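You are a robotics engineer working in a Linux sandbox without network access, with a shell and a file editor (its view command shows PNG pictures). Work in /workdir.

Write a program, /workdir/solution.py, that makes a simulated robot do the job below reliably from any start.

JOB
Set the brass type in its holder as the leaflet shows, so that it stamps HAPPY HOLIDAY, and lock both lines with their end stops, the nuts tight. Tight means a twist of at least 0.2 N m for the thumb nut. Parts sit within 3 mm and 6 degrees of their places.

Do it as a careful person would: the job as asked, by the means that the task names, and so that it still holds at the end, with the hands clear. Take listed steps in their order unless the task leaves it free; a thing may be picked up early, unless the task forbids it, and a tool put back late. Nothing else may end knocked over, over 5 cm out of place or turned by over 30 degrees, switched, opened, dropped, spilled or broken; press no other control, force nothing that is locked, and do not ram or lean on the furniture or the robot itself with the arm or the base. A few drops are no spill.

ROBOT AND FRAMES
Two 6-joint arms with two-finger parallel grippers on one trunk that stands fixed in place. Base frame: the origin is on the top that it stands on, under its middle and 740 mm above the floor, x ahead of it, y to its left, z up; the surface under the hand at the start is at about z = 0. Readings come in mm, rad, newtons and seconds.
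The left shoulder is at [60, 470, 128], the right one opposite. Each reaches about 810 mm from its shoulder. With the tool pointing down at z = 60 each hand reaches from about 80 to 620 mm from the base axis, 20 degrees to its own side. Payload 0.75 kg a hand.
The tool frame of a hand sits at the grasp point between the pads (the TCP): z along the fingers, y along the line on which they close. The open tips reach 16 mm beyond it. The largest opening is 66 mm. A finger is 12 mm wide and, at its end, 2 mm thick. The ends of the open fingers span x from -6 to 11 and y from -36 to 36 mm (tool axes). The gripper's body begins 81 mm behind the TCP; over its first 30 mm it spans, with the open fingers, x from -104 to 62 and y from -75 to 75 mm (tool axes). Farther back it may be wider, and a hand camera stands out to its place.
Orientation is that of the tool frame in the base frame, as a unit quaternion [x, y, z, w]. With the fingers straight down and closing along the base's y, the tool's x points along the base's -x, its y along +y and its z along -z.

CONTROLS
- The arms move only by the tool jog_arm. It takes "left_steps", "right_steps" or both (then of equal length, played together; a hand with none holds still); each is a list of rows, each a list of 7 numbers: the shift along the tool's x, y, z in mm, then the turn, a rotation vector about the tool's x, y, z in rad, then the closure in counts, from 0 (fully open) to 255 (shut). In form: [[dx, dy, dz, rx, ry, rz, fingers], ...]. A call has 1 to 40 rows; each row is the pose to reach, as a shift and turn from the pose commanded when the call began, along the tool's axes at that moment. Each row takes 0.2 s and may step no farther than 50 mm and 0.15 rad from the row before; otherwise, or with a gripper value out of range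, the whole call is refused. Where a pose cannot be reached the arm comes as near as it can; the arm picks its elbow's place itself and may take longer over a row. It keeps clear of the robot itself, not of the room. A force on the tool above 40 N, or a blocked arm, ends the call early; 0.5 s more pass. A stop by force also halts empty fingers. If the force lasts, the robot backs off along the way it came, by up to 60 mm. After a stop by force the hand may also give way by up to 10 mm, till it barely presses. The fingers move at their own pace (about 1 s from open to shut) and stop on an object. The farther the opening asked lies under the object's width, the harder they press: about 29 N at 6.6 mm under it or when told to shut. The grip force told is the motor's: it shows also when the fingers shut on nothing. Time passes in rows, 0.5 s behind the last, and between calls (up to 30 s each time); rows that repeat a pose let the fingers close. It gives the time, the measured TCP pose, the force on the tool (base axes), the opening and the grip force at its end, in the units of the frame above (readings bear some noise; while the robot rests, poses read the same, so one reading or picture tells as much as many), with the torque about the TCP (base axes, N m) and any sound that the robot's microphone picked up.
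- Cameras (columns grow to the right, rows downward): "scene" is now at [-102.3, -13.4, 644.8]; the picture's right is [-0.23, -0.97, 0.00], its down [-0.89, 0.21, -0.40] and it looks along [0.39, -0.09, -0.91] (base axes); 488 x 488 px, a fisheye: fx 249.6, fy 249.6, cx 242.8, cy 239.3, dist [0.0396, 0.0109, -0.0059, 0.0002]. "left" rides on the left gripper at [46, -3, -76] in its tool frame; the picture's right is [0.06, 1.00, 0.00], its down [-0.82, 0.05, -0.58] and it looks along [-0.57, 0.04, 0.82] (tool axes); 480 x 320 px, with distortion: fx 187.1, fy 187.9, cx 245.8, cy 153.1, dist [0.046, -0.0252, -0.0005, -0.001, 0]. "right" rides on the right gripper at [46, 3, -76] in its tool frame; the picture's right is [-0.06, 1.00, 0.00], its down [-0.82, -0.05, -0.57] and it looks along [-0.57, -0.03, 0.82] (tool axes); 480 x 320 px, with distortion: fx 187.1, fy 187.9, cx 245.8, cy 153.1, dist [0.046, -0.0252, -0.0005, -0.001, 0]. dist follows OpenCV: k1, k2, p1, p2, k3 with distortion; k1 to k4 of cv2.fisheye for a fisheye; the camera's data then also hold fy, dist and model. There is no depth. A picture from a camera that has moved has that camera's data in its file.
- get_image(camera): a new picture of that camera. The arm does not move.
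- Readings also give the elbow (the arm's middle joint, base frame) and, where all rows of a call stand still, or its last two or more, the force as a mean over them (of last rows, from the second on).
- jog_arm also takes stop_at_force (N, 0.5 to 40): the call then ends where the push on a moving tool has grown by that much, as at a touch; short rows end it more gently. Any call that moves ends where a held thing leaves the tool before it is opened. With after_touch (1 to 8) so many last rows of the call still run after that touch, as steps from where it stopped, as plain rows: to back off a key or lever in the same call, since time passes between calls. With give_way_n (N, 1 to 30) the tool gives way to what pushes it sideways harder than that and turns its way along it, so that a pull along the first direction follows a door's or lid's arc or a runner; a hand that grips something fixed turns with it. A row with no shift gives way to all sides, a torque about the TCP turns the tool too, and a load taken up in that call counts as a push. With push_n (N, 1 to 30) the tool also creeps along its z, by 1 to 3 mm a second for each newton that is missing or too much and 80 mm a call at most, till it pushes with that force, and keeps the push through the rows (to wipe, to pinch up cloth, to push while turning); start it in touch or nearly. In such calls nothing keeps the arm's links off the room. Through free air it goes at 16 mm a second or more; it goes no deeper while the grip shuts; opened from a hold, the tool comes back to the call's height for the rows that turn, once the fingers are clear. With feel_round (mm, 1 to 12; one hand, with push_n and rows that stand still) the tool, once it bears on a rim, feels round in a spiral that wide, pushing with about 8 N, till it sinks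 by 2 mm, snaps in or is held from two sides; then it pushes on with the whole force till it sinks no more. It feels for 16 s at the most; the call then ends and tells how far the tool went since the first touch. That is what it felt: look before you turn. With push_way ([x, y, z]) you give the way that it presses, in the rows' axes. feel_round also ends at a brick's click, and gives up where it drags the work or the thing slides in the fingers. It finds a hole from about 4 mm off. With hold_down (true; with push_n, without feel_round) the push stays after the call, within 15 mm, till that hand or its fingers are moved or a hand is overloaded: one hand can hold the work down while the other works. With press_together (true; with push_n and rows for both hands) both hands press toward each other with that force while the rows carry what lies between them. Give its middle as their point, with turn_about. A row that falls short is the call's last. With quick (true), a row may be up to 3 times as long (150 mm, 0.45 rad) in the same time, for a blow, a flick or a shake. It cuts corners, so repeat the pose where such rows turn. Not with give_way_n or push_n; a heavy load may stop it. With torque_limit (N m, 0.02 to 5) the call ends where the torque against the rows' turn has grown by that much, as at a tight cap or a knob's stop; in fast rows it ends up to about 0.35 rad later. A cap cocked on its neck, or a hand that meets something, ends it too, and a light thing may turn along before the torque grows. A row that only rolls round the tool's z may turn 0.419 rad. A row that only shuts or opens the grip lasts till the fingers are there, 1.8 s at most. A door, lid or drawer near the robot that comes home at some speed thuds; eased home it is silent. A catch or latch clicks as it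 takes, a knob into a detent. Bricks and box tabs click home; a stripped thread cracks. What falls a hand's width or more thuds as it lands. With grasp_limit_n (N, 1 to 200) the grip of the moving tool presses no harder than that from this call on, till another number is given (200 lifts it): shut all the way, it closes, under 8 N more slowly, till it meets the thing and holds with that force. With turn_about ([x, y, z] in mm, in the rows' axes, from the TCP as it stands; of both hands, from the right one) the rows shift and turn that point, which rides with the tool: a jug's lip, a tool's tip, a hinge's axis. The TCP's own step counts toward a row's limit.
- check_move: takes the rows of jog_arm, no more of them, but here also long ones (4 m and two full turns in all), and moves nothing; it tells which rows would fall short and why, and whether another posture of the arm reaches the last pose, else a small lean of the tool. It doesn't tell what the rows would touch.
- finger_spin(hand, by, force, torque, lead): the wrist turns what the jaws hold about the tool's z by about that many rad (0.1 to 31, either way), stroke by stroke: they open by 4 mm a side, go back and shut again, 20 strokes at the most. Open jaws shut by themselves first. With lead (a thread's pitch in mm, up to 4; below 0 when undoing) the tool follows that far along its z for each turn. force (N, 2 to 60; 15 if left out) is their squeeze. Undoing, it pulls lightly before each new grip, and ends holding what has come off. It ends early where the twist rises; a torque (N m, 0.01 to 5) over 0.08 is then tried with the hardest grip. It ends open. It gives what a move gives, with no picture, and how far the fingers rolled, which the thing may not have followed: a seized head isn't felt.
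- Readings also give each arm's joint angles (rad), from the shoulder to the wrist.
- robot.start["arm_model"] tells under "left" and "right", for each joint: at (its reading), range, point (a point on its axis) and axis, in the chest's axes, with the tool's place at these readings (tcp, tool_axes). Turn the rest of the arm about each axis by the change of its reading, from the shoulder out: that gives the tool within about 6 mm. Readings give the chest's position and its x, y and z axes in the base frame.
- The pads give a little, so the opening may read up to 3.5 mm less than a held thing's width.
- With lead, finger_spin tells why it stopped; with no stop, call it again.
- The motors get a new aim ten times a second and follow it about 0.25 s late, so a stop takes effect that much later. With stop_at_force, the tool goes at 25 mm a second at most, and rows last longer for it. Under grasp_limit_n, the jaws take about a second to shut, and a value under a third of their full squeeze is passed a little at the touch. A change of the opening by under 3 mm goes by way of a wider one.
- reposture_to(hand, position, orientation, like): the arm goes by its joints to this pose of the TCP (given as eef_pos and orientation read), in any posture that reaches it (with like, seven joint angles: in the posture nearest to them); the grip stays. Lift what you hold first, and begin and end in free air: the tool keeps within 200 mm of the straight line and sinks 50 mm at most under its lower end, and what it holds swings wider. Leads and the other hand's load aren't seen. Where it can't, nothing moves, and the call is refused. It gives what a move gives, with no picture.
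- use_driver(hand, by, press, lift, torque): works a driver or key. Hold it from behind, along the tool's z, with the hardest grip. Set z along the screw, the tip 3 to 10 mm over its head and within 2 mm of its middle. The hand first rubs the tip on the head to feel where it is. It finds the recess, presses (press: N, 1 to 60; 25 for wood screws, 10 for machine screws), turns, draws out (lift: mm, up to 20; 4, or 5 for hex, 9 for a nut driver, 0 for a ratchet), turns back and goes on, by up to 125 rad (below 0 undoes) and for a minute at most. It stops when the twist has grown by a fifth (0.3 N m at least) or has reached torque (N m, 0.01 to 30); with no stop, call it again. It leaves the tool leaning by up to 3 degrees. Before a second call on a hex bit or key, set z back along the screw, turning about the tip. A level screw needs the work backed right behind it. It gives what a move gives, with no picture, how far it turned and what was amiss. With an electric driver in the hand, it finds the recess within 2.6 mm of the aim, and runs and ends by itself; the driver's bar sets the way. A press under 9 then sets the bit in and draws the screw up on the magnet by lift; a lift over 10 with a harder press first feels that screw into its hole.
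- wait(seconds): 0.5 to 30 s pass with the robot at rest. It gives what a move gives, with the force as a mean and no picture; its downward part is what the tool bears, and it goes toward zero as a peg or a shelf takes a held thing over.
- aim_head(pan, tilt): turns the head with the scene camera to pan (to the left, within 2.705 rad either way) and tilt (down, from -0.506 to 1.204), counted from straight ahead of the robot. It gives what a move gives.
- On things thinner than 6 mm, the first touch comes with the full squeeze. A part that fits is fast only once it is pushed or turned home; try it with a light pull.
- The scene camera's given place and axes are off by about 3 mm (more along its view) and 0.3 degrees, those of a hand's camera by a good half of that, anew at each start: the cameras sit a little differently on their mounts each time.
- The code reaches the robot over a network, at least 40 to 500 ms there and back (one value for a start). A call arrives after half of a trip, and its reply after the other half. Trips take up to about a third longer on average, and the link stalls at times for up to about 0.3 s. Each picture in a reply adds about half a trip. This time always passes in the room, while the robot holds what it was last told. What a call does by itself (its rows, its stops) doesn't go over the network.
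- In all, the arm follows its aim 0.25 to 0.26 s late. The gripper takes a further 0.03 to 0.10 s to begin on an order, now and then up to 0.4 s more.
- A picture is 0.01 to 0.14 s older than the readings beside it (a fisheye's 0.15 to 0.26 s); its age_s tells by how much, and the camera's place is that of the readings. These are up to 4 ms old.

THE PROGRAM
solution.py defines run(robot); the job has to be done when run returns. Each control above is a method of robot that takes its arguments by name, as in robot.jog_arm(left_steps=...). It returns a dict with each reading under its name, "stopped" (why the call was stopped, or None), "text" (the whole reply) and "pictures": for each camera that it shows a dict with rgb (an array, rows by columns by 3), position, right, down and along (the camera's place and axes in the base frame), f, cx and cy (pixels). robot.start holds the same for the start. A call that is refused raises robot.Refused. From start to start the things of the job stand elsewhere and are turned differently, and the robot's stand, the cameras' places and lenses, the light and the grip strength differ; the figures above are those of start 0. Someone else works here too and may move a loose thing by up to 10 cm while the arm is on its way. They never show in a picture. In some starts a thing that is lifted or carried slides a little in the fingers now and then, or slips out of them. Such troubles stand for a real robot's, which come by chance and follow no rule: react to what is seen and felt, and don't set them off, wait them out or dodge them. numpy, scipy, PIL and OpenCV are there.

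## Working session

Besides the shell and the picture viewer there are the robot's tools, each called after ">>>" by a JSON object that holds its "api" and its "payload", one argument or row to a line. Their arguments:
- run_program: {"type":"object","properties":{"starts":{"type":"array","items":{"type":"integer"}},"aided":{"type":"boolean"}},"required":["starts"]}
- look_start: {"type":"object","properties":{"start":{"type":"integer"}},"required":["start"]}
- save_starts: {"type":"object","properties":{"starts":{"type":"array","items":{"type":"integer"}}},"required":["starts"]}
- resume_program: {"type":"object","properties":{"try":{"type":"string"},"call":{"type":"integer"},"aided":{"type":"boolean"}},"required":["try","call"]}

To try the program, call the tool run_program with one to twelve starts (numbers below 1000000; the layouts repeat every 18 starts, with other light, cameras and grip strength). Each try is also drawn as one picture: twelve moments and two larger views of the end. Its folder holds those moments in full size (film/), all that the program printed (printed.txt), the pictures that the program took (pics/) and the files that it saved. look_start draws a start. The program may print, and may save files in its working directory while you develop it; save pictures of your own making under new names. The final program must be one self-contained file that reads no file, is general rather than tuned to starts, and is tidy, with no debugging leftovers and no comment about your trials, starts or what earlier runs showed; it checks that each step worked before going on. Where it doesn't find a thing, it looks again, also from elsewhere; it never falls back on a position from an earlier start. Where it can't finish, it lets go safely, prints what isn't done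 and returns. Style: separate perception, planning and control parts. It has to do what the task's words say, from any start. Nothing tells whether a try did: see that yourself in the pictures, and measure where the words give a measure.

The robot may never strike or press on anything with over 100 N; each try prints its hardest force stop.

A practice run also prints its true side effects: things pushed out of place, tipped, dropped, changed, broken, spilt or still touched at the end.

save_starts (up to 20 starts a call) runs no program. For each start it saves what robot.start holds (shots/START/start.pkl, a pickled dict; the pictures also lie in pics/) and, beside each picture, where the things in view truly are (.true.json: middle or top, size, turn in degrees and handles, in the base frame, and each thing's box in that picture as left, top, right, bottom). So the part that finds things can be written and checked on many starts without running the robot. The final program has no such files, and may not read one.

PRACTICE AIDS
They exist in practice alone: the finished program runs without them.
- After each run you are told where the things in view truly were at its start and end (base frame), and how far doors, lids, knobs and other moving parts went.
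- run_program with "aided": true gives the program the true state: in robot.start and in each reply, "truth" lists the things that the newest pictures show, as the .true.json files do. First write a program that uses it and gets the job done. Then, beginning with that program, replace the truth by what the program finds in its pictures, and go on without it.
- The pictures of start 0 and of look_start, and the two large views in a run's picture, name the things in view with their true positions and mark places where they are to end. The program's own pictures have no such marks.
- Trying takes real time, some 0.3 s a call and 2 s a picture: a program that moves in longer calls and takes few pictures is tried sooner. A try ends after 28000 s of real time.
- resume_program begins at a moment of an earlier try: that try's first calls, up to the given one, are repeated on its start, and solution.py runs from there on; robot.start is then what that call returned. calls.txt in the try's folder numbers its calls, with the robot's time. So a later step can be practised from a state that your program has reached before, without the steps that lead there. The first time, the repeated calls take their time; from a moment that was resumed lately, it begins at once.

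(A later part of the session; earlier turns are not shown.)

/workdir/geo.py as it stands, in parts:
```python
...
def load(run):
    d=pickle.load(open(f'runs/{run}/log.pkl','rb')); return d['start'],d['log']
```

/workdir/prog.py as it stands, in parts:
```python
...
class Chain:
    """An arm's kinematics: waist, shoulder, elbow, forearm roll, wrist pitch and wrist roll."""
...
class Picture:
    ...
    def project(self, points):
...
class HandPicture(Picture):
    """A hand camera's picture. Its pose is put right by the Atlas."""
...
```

```bash
cd /workdir; ls v | head -80; ls runs/005_start0/pics | head -80; cat mont.py; cat runs/005_start0/printed.txt | head -30
```

```text
a.png
b.png
g0.png
g1.png
g2.png
000_left.json
000_left.png
000_right.json
000_right.png
000_scene.json
000_scene.png
084_left.json
084_left.png
086_left.json
086_left.png
088_left.json
088_left.png
090_left.json
090_left.png
094_left.json
094_left.png
096_left.json
096_left.png
099_left.json
099_left.png
101_left.json
101_left.png
103_left.json
103_left.png
106_left.json
106_left.png
108_left.json
108_left.png
110_left.json
110_left.png
113_left.json
113_left.png
115_left.json
115_left.png
117_left.json
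117_left.png
120_left.json
120_left.png
122_left.json
122_left.png
124_left.json
124_left.png
127_left.json
127_left.png
129_left.json
129_left.png
131_left.json
131_left.png
134_left.json
134_left.png
136_left.json
136_left.png
138_left.json
138_left.png
141_left.json
141_left.png
143_left.json
143_left.png
import sys, cv2, numpy as np
# usage: mont.py out cols scale [flip] files...
out, cols, sc = sys.argv[1], int(sys.argv[2]), float(sys.argv[3]); fs = sys.argv[4:]
flip = fs[0]=='flip'
if flip: fs=fs[1:]
ims=[]
for f in fs:
    im=cv2.imread(f)
    if flip: im=im[::-1,::-1].copy()
    im=cv2.resize(im,None,fx=sc,fy=sc,interpolation=cv2.INTER_CUBIC if sc>1 else cv2.INTER_AREA)
    cv2.putText(im,f.split('/')[-1][:-4],(5,20),0,0.6,(0,0,255),2); ims.append(im)
H=max(i.shape[0] for i in ims); W=max(i.shape[1] for i in ims)
ims=[np.pad(i,((0,H-i.shape[0]),(0,W-i.shape[1]),(0,0))) for i in ims]
while len(ims)%cols: ims.append(np.zeros_like(ims[0]))
cv2.imwrite(out,np.vstack([np.hstack(ims[i:i+cols]) for i in range(0,len(ims),cols)]))
arrive cmd [ 0.0  0.0  0.0] got [ 2.3 -1.1  6.2] [-0.6 -0.6  0.2] F [ 1.0 -1.6  3.5] 7.7
wait cmd [ 0.0  0.0  0.0] got [ 2.0 -0.9  5.0] [-0.6 -0.6  0.2] F [ 0.5 -1.4  3.8] 8.9
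wait cmd [ 0.0  0.0  0.0] got [ 1.9 -0.7  4.7] [-0.6 -0.6  0.2] F [ 1.1 -1.0  3.3] 10.2
wait cmd [ 0.0  0.0  0.0] got [ 2.1 -0.4  4.5] [-0.5 -0.5  0.2] F [ 0.6 -0.8  3.2] 11.9
wait cmd [ 0.0  0.0  0.0] got [ 1.5 -0.2  3.4] [-0.4 -0.6  0.2] F [ 0.3 -0.2  2.6] 15.6
z cmd [ 0.0  0.0 -2.0] got [ 1.7 -0.7  3.0] [-0.5 -0.6  0.2] F [ 1.1 -1.0  3.2] 16.6
z cmd [ 0.0  0.0 -4.0] got [ 1.9 -0.9  1.5] [-0.5 -0.5  0.2] F [ 0.9 -0.5  2.5] 17.5
z cmd [ 0.0  0.0 -2.0] got [ 2.0 -1.1  1.3] [-0.6 -0.6  0.2] F [-0.3  1.0  1.3] 18.4
z cmd [ 0.0  0.0  0.0] got [ 1.7 -0.4  1.2] [-0.4 -0.6  0.2] F [-0.1  2.2  0.2] 19.4
z cmd [ 0.0  0.0  2.0] got [ 1.4  0.4  1.3] [-0.1 -0.4  0.2] F [-0.8  2.5 -1.9] 20.3
z cmd [ 0.0  0.0  4.0] got [ 1.0  1.5  1.4] [ 0.2 -0.3  0.2] F [-1.1  2.7 -1.8] 21.2
z cmd [ 0.0  0.0  6.0] got [ 0.6  2.2  1.6] [ 0.6 -0.1  0.2] F [-1.2  4.0 -2.5] 22.2
z cmd [ 0.0  0.0  8.0] got [ 0.4  2.6  1.9] [ 0.6 -0.1  0.2] F [-1.4  2.4 -4.4] 23.1
z cmd [  0.0   0.0  10.0] got [ 0.3  2.6  3.3] [ 0.6  0.0  0.2] F [-1.2  3.4 -3.7] 24.1
z cmd [ 0.0  0.0  8.0] got [ 0.4  2.5  3.6] [ 0.6  0.0  0.2] F [ 0.4  0.6 -2.3] 25.0
z cmd [ 0.0  0.0  4.0] got [ 1.0  1.0  3.8] [ 0.2 -0.2  0.2] F [ 1.1 -0.8  0.6] 26.0
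z cmd [ 0.0  0.0  0.0] got [ 2.0 -1.2  3.5] [-0.3 -0.5  0.2] F [ 2.0 -3.4  2.2] 27.0
z cmd [ 0.0  0.0 -2.0] got [ 2.2 -1.1  2.3] [-0.5 -0.6  0.2] F [ 0.6 -2.3  3.0] 27.9
z cmd [ 0.0  0.0 -4.0] got [ 2.2 -1.1  1.2] [-0.6 -0.6  0.2] F [ 0.7 -2.0  3.8] 28.8
x cmd [ 1.0  0.0 -4.0] got [ 2.2 -1.0  0.9] [-0.6 -0.6  0.2] F [ 0.5 -1.6  3.5] 29.8
x cmd [ 2.0  0.0 -4.0] got [ 2.2 -0.9  0.5] [-0.5 -0.6  0.2] F [-0.4  2.1  1.8] 30.8
x cmd [ 3.0  0.0 -4.0] got [ 2.2 -0.7 -0.8] [-0.4 -0.6 -0.0] F [-2.1  2.3  2.0] 31.7
x cmd [ 2.0  0.0 -4.0] got [ 2.2 -0.7 -0.9] [-0.4 -0.6 -0.0] F [-2.0  1.0  1.2] 32.6
x cmd [ 1.0  0.0 -4.0] got [ 2.2 -0.7 -1.0] [-0.4 -0.6 -0.0] F [-0.7  1.3  1.7] 33.6
x cmd [ 0.0  0.0 -4.0] got [ 2.2 -0.6 -1.1] [-0.4 -0.6 -0.0] F [ 1.2 -2.2  1.5] 34.6
x cmd [-1.0  0.0 -4.0] got [ 2.1 -0.5 -1.3] [-0.3 -0.5 -0.0] F [ 1.1 -1.5  2.5] 35.5
x cmd [-2.0  0.0 -4.0] got [ 1.4 -0.4 -1.7] [-0.2 -0.5  0.2] F [ 1.7 -3.7  1.6] 36.5
x cmd [-1.0  0.0 -4.0] got [ 1.2 -0.3 -1.9] [-0.2 -0.4  0.2] F [ 1.7 -3.6  2.7] 37.5
x cmd [ 0.0  0.0 -4.0] got [ 1.1 -0.2 -2.1] [-0.2 -0.4  0.2] F [ 0.6 -2.4  2.7] 38.4
y cmd [ 0.0  1.0 -4.0] got [ 1.2 -0.2 -2.2] [-0.2 -0.4  0.2] F [ 0.8 -2.5  2.1] 39.3
```

```bash
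cd /workdir; python3 - <<'E'
import pickle
for r in ('005_start0','006_start4','006_start9'):
    L=pickle.load(open(f'runs/{r}/log.pkl','rb'))['log']
    print(r,[(i,e['side'][0] if 'side' in e else '',e.get('tag')) for i,e in enumerate(x for x in L if x['kind'] in('pic','scene'))])
L=pickle.load(open(f'runs/005_start0/log.pkl','rb'))['log']
print([e for e in L if e['kind']=='move'][3]['rep'])
E
```

```text
005_start0 [(0, 'l', 'g100'), (1, 'l', 'g130'), (2, 'l', 'g160'), (3, 'l', 'g190'), (4, 'l', 'g255'), (5, 'l', 'holder'), (6, 'l', 'holder'), (7, 'l', 'holder'), (8, 'l', 'holder'), (9, 'l', 'holder'), (10, 'l', 'holder'), (11, 'l', 'holder'), (12, 'l', 'holder'), (13, 'l', 'holder'), (14, 'l', 'holder'), (15, 'l', 'holder'), (16, 'l', 'holder'), (17, 'l', 'holder'), (18, 'l', 'holder'), (19, 'l', 'holder'), (20, 'l', 'holder'), (21, 'l', 'holder'), (22, 'l', 'holder'), (23, 'l', 'holder'), (24, 'l', 'holder'), (25, 'l', 'holder')]
006_start4 [(0, '', None), (1, 'l', 'stop'), (2, 'l', 'stop'), (3, 'l', 'stop'), (4, 'l', 'stop'), (5, 'l', 'stop'), (6, 'l', 'stop'), (7, 'l', 'view'), (8, 'l', 'view'), (9, 'l', 'view'), (10, 'l', 'view'), (11, 'l', 'view'), (12, 'l', 'view'), (13, 'r', 'o'), (14, 'r', 'o'), (15, 'r', 'o'), (16, 'r', 'o'), (17, 'r', 'o'), (18, 'r', 'o'), (19, 'r', 'view'), (20, 'r', 'view')]
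006_start9 [(0, '', None), (1, 'l', 'stop'), (2, 'l', 'stop'), (3, 'l', 'stop'), (4, 'l', 'view'), (5, 'l', 'view'), (6, 'l', 'view'), (7, 'l', 'view'), (8, 'l', 'view'), (9, 'l', 'view'), (10, 'r', 'o'), (11, 'r', 'o'), (12, 'r', 'o'), (13, 'r', 'o'), (14, 'r', 'o'), (15, 'r', 'o'), (16, 'r', 'view'), (17, 'r', 'view')]
{'stopped': None, 'text': "time_s: 16.6\nleft_eef_pos: [241.7, 79.3, 73.0]\nleft_orientation: [0.706, 0.708, 0.001, 0.007]\nleft_contact_force: [1.1, -1.0, 3.2]\nleft_ft_torque: [0.18, 0.11, 0.01]\nleft_opening: 66.1\nleft_gripper_force: 0.0\nleft_joint angles: [1.138, 0.33, 0.0, 1.651, -0.005, 1.148, -0.428]\nleft_elbow: [121.2, 331.3, 391.5]\nright_eef_pos: [249.9, -349.0, 198.8]\nright_orientation: [-0.001, 1.0, 0.002, -0.001]\nright_contact_force: [2.3, 2.0, 0.5]\nright_ft_torque: [0.02, -0.08, 0.0]\nright_opening: 66.1\nright_gripper_force: 0.1\nright_joint angles: [0.564, -0.44, 0.0, 2.098, 0.003, 1.484, 0.562]\nright_elbow: [-3.5, -507.3, 427.2]\nleft joints allow a turn about the tool's z of: [2.618, -3.491]\nchest position: [-0.1, 0.1, 128.0]\nchest axes: [[1.0, 0.0, 0.0], [0.0, 1.0, 0.0], [0.0, 0.0, 1.0]]\nhead pan, tilt: [-0.229, 1.154]", 'time_s': 16.6, 'left_eef_pos': [241.7, 79.3, 73.0], 'left_orientation': [0.706, 0.708, 0.001, 0.007], 'left_contact_force': [1.1, -1.0, 3.2], 'left_ft_torque': [0.18, 0.11, 0.01], 'left_opening': 66.1, 'left_gripper_force': 0.0, 'left_joint angles': [1.138, 0.33, 0.0, 1.651, -0.005, 1.148, -0.428], 'left_elbow': [121.2, 331.3, 391.5], 'right_eef_pos': [249.9, -349.0, 198.8], 'right_orientation': [-0.001, 1.0, 0.002, -0.001], 'right_contact_force': [2.3, 2.0, 0.5], 'right_ft_torque': [0.02, -0.08, 0.0], 'right_opening': 66.1, 'right_gripper_force': 0.1, 'right_joint angles': [0.564, -0.44, 0.0, 2.098, 0.003,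 1.484, 0.562], 'right_elbow': [-3.5, -507.3, 427.2], "left joints allow a turn about the tool's z of": [2.618, -3.491], 'chest position': [-0.1, 0.1, 128.0], 'chest axes': [[1.0, 0.0, 0.0], [0.0, 1.0, 0.0], [0.0, 0.0, 1.0]], 'head pan, tilt': [-0.229, 1.154], 'pictures': {}}
```

```bash
cd /workdir; python3 mont.py v/a.png 3 1.2 runs/005_start0/pics/{084,086,088,090,096,110}_left.png; ls runs/006_start4/pics/*.png | tr '\n' ' '; python3 mont.py v/b.png 4 0.9 $(ls runs/006_start4/pics/*.png | tail -n +4 | head -20)
```

```text
runs/006_start4/pics/000_left.png runs/006_start4/pics/000_right.png runs/006_start4/pics/000_scene.png runs/006_start4/pics/007_scene.png runs/006_start4/pics/014_left.png runs/006_start4/pics/016_left.png runs/006_start4/pics/018_left.png runs/006_start4/pics/022_left.png runs/006_start4/pics/024_left.png runs/006_start4/pics/027_left.png runs/006_start4/pics/030_left.png runs/006_start4/pics/033_left.png runs/006_start4/pics/035_left.png runs/006_start4/pics/038_left.png runs/006_start4/pics/040_left.png runs/006_start4/pics/043_left.png runs/006_start4/pics/048_right.png runs/006_start4/pics/051_right.png runs/006_start4/pics/053_right.png runs/006_start4/pics/057_right.png runs/006_start4/pics/060_right.png runs/006_start4/pics/062_right.png runs/006_start4/pics/065_right.png runs/006_start4/pics/067_right.png 
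```

View /workdir/v/a.png

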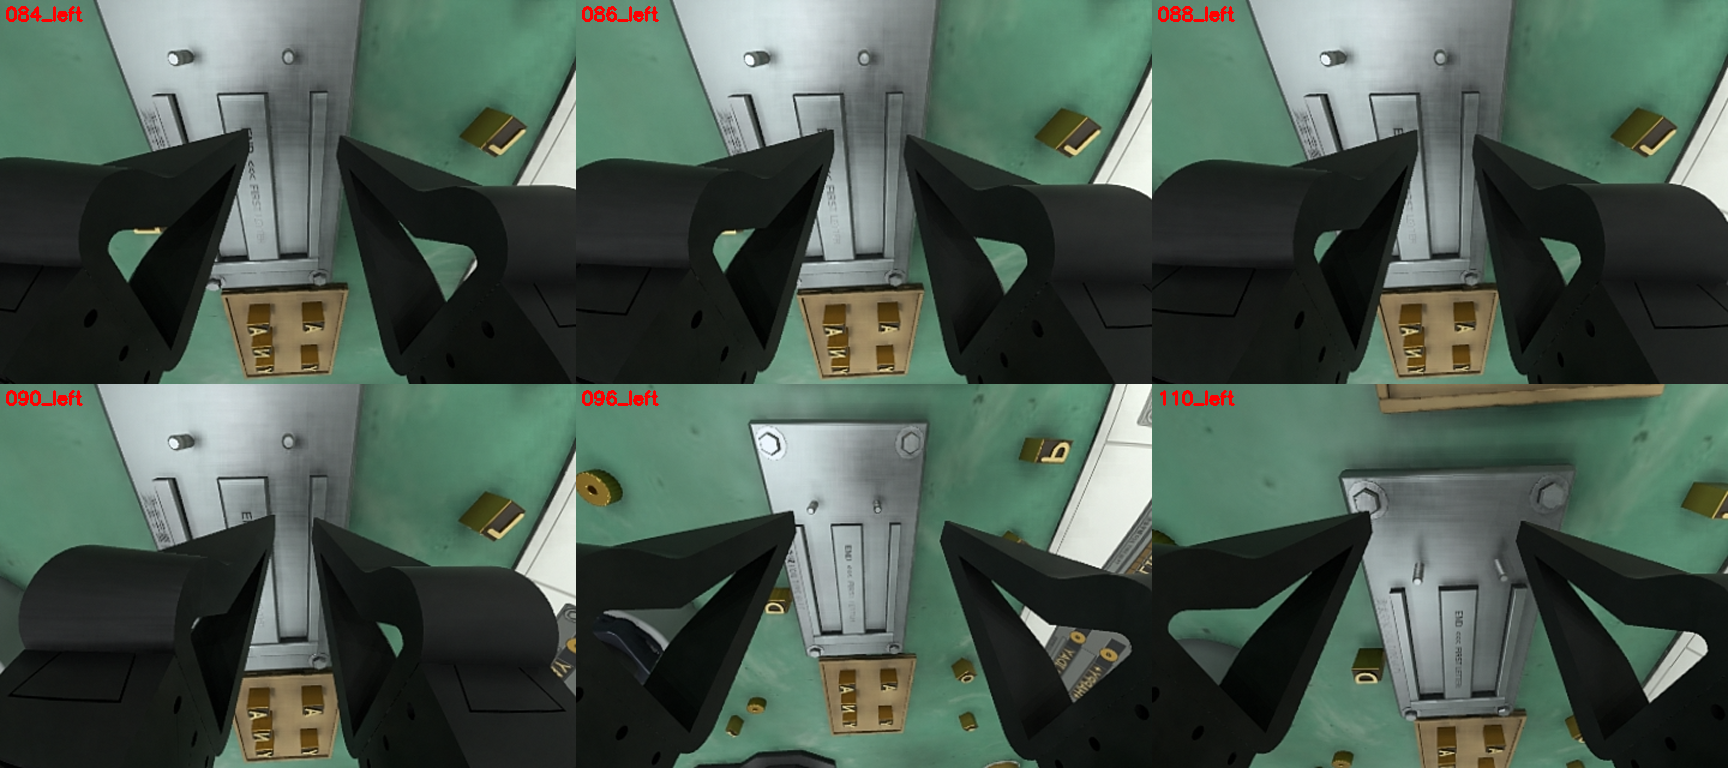

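View /workdir/v/b.png

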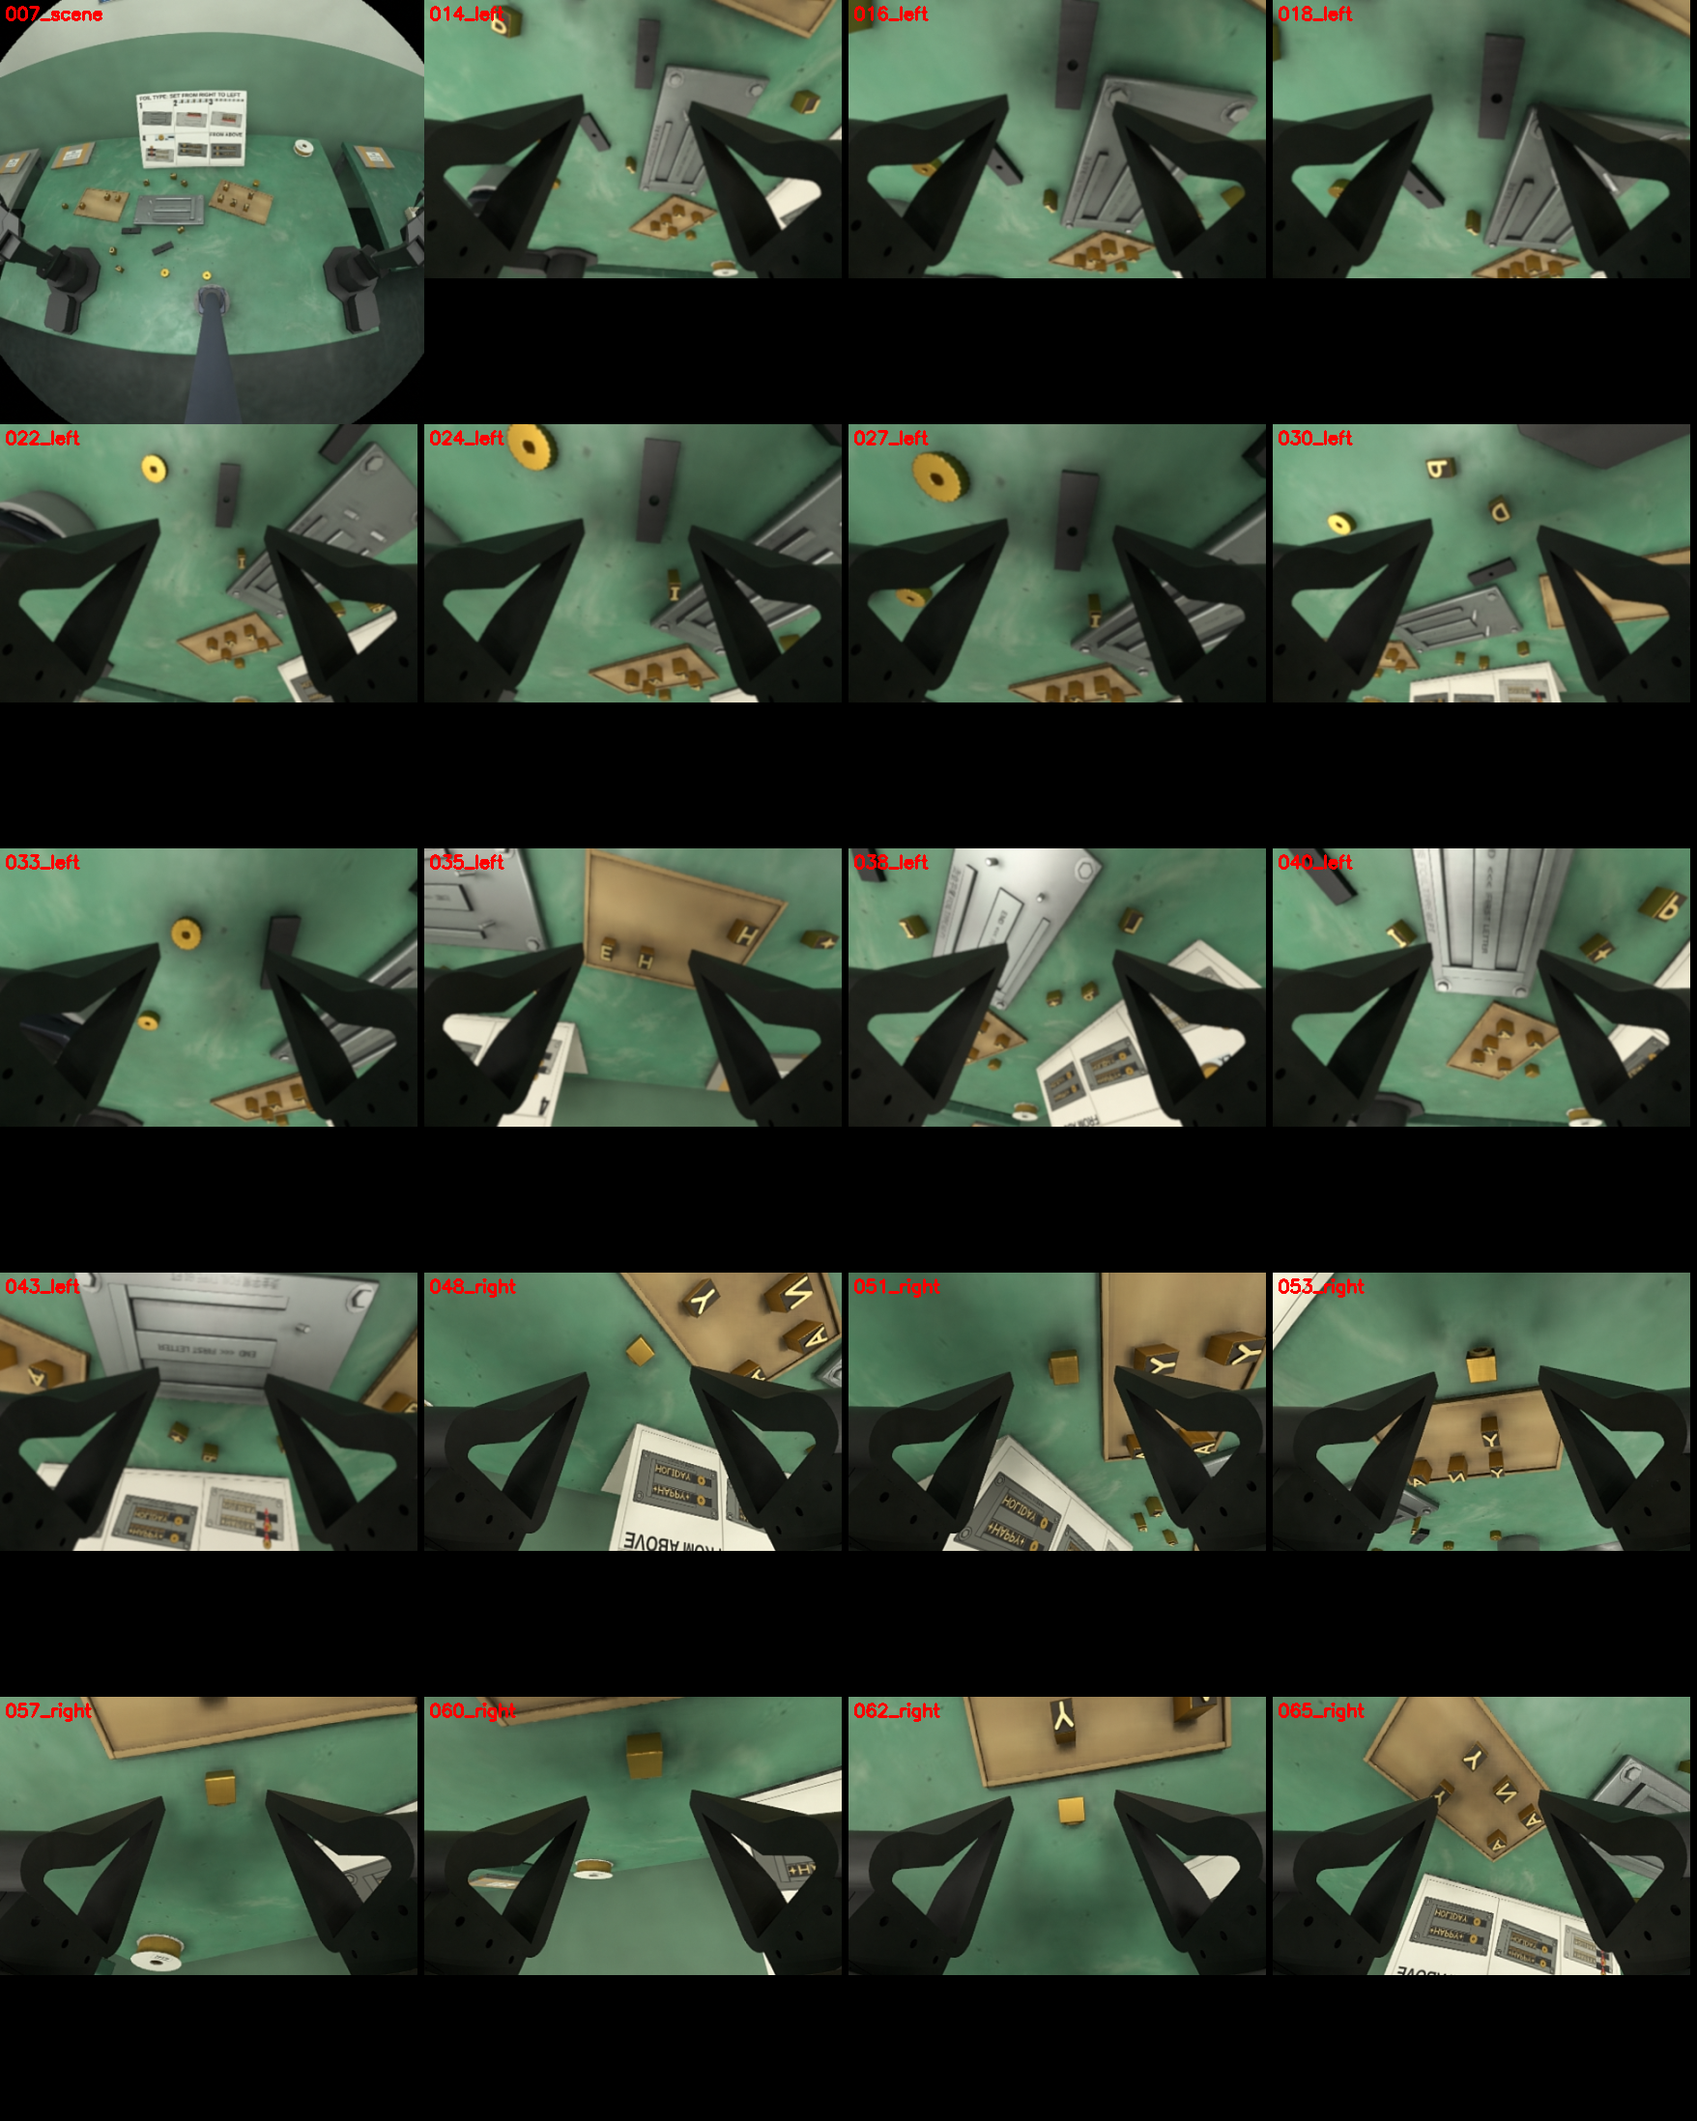

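```bash
cd /workdir; cat > t19.py <<'E'
import pickle
from prog import *
d=pickle.load(open('runs/005_start0/log.pkl','rb')); st=d['start']; C=Chain(st,'left')
P=[e for e in d['log'] if e['kind']=='pic']
ims=[]
for e in P[:5]+[P[12]]:
    op=e['rep']['left_opening']; p=HandPicture(e['pic'],'left',C,op); p.pose=C.mount
    im=np.clip(p.rgb[...,::-1]/255,0,1)**0.5*255
    S=5; x0,y0=(170,90) if op<60 else (165,90)
    im=cv2.resize(im[y0:y0+100,x0:x0+160].astype(np.uint8),None,fx=S*.7,fy=S*.7,interpolation=cv2.INTER_CUBIC)
    px=lambda X:tuple(int(round(v)) for v in (p.project(np.array(X,float))-(x0,y0)+.5)*S*.7)
    for s in (-1,1):
        for z,c in ((16,(0,0,255)),(0,(255,0,0))):
            for x in (-6,0,6,11): cv2.circle(im,px((x,s*op/2,z)),2,c,-1)
    cv2.putText(im,str(op),(5,20),0,.6,(0,0,255),2); ims.append(im)
cv2.imwrite('v/a.png',np.vstack([np.hstack(ims[:3]),np.hstack(ims[3:])]))
E
python3 t19.py
```

```text
(no output)
```

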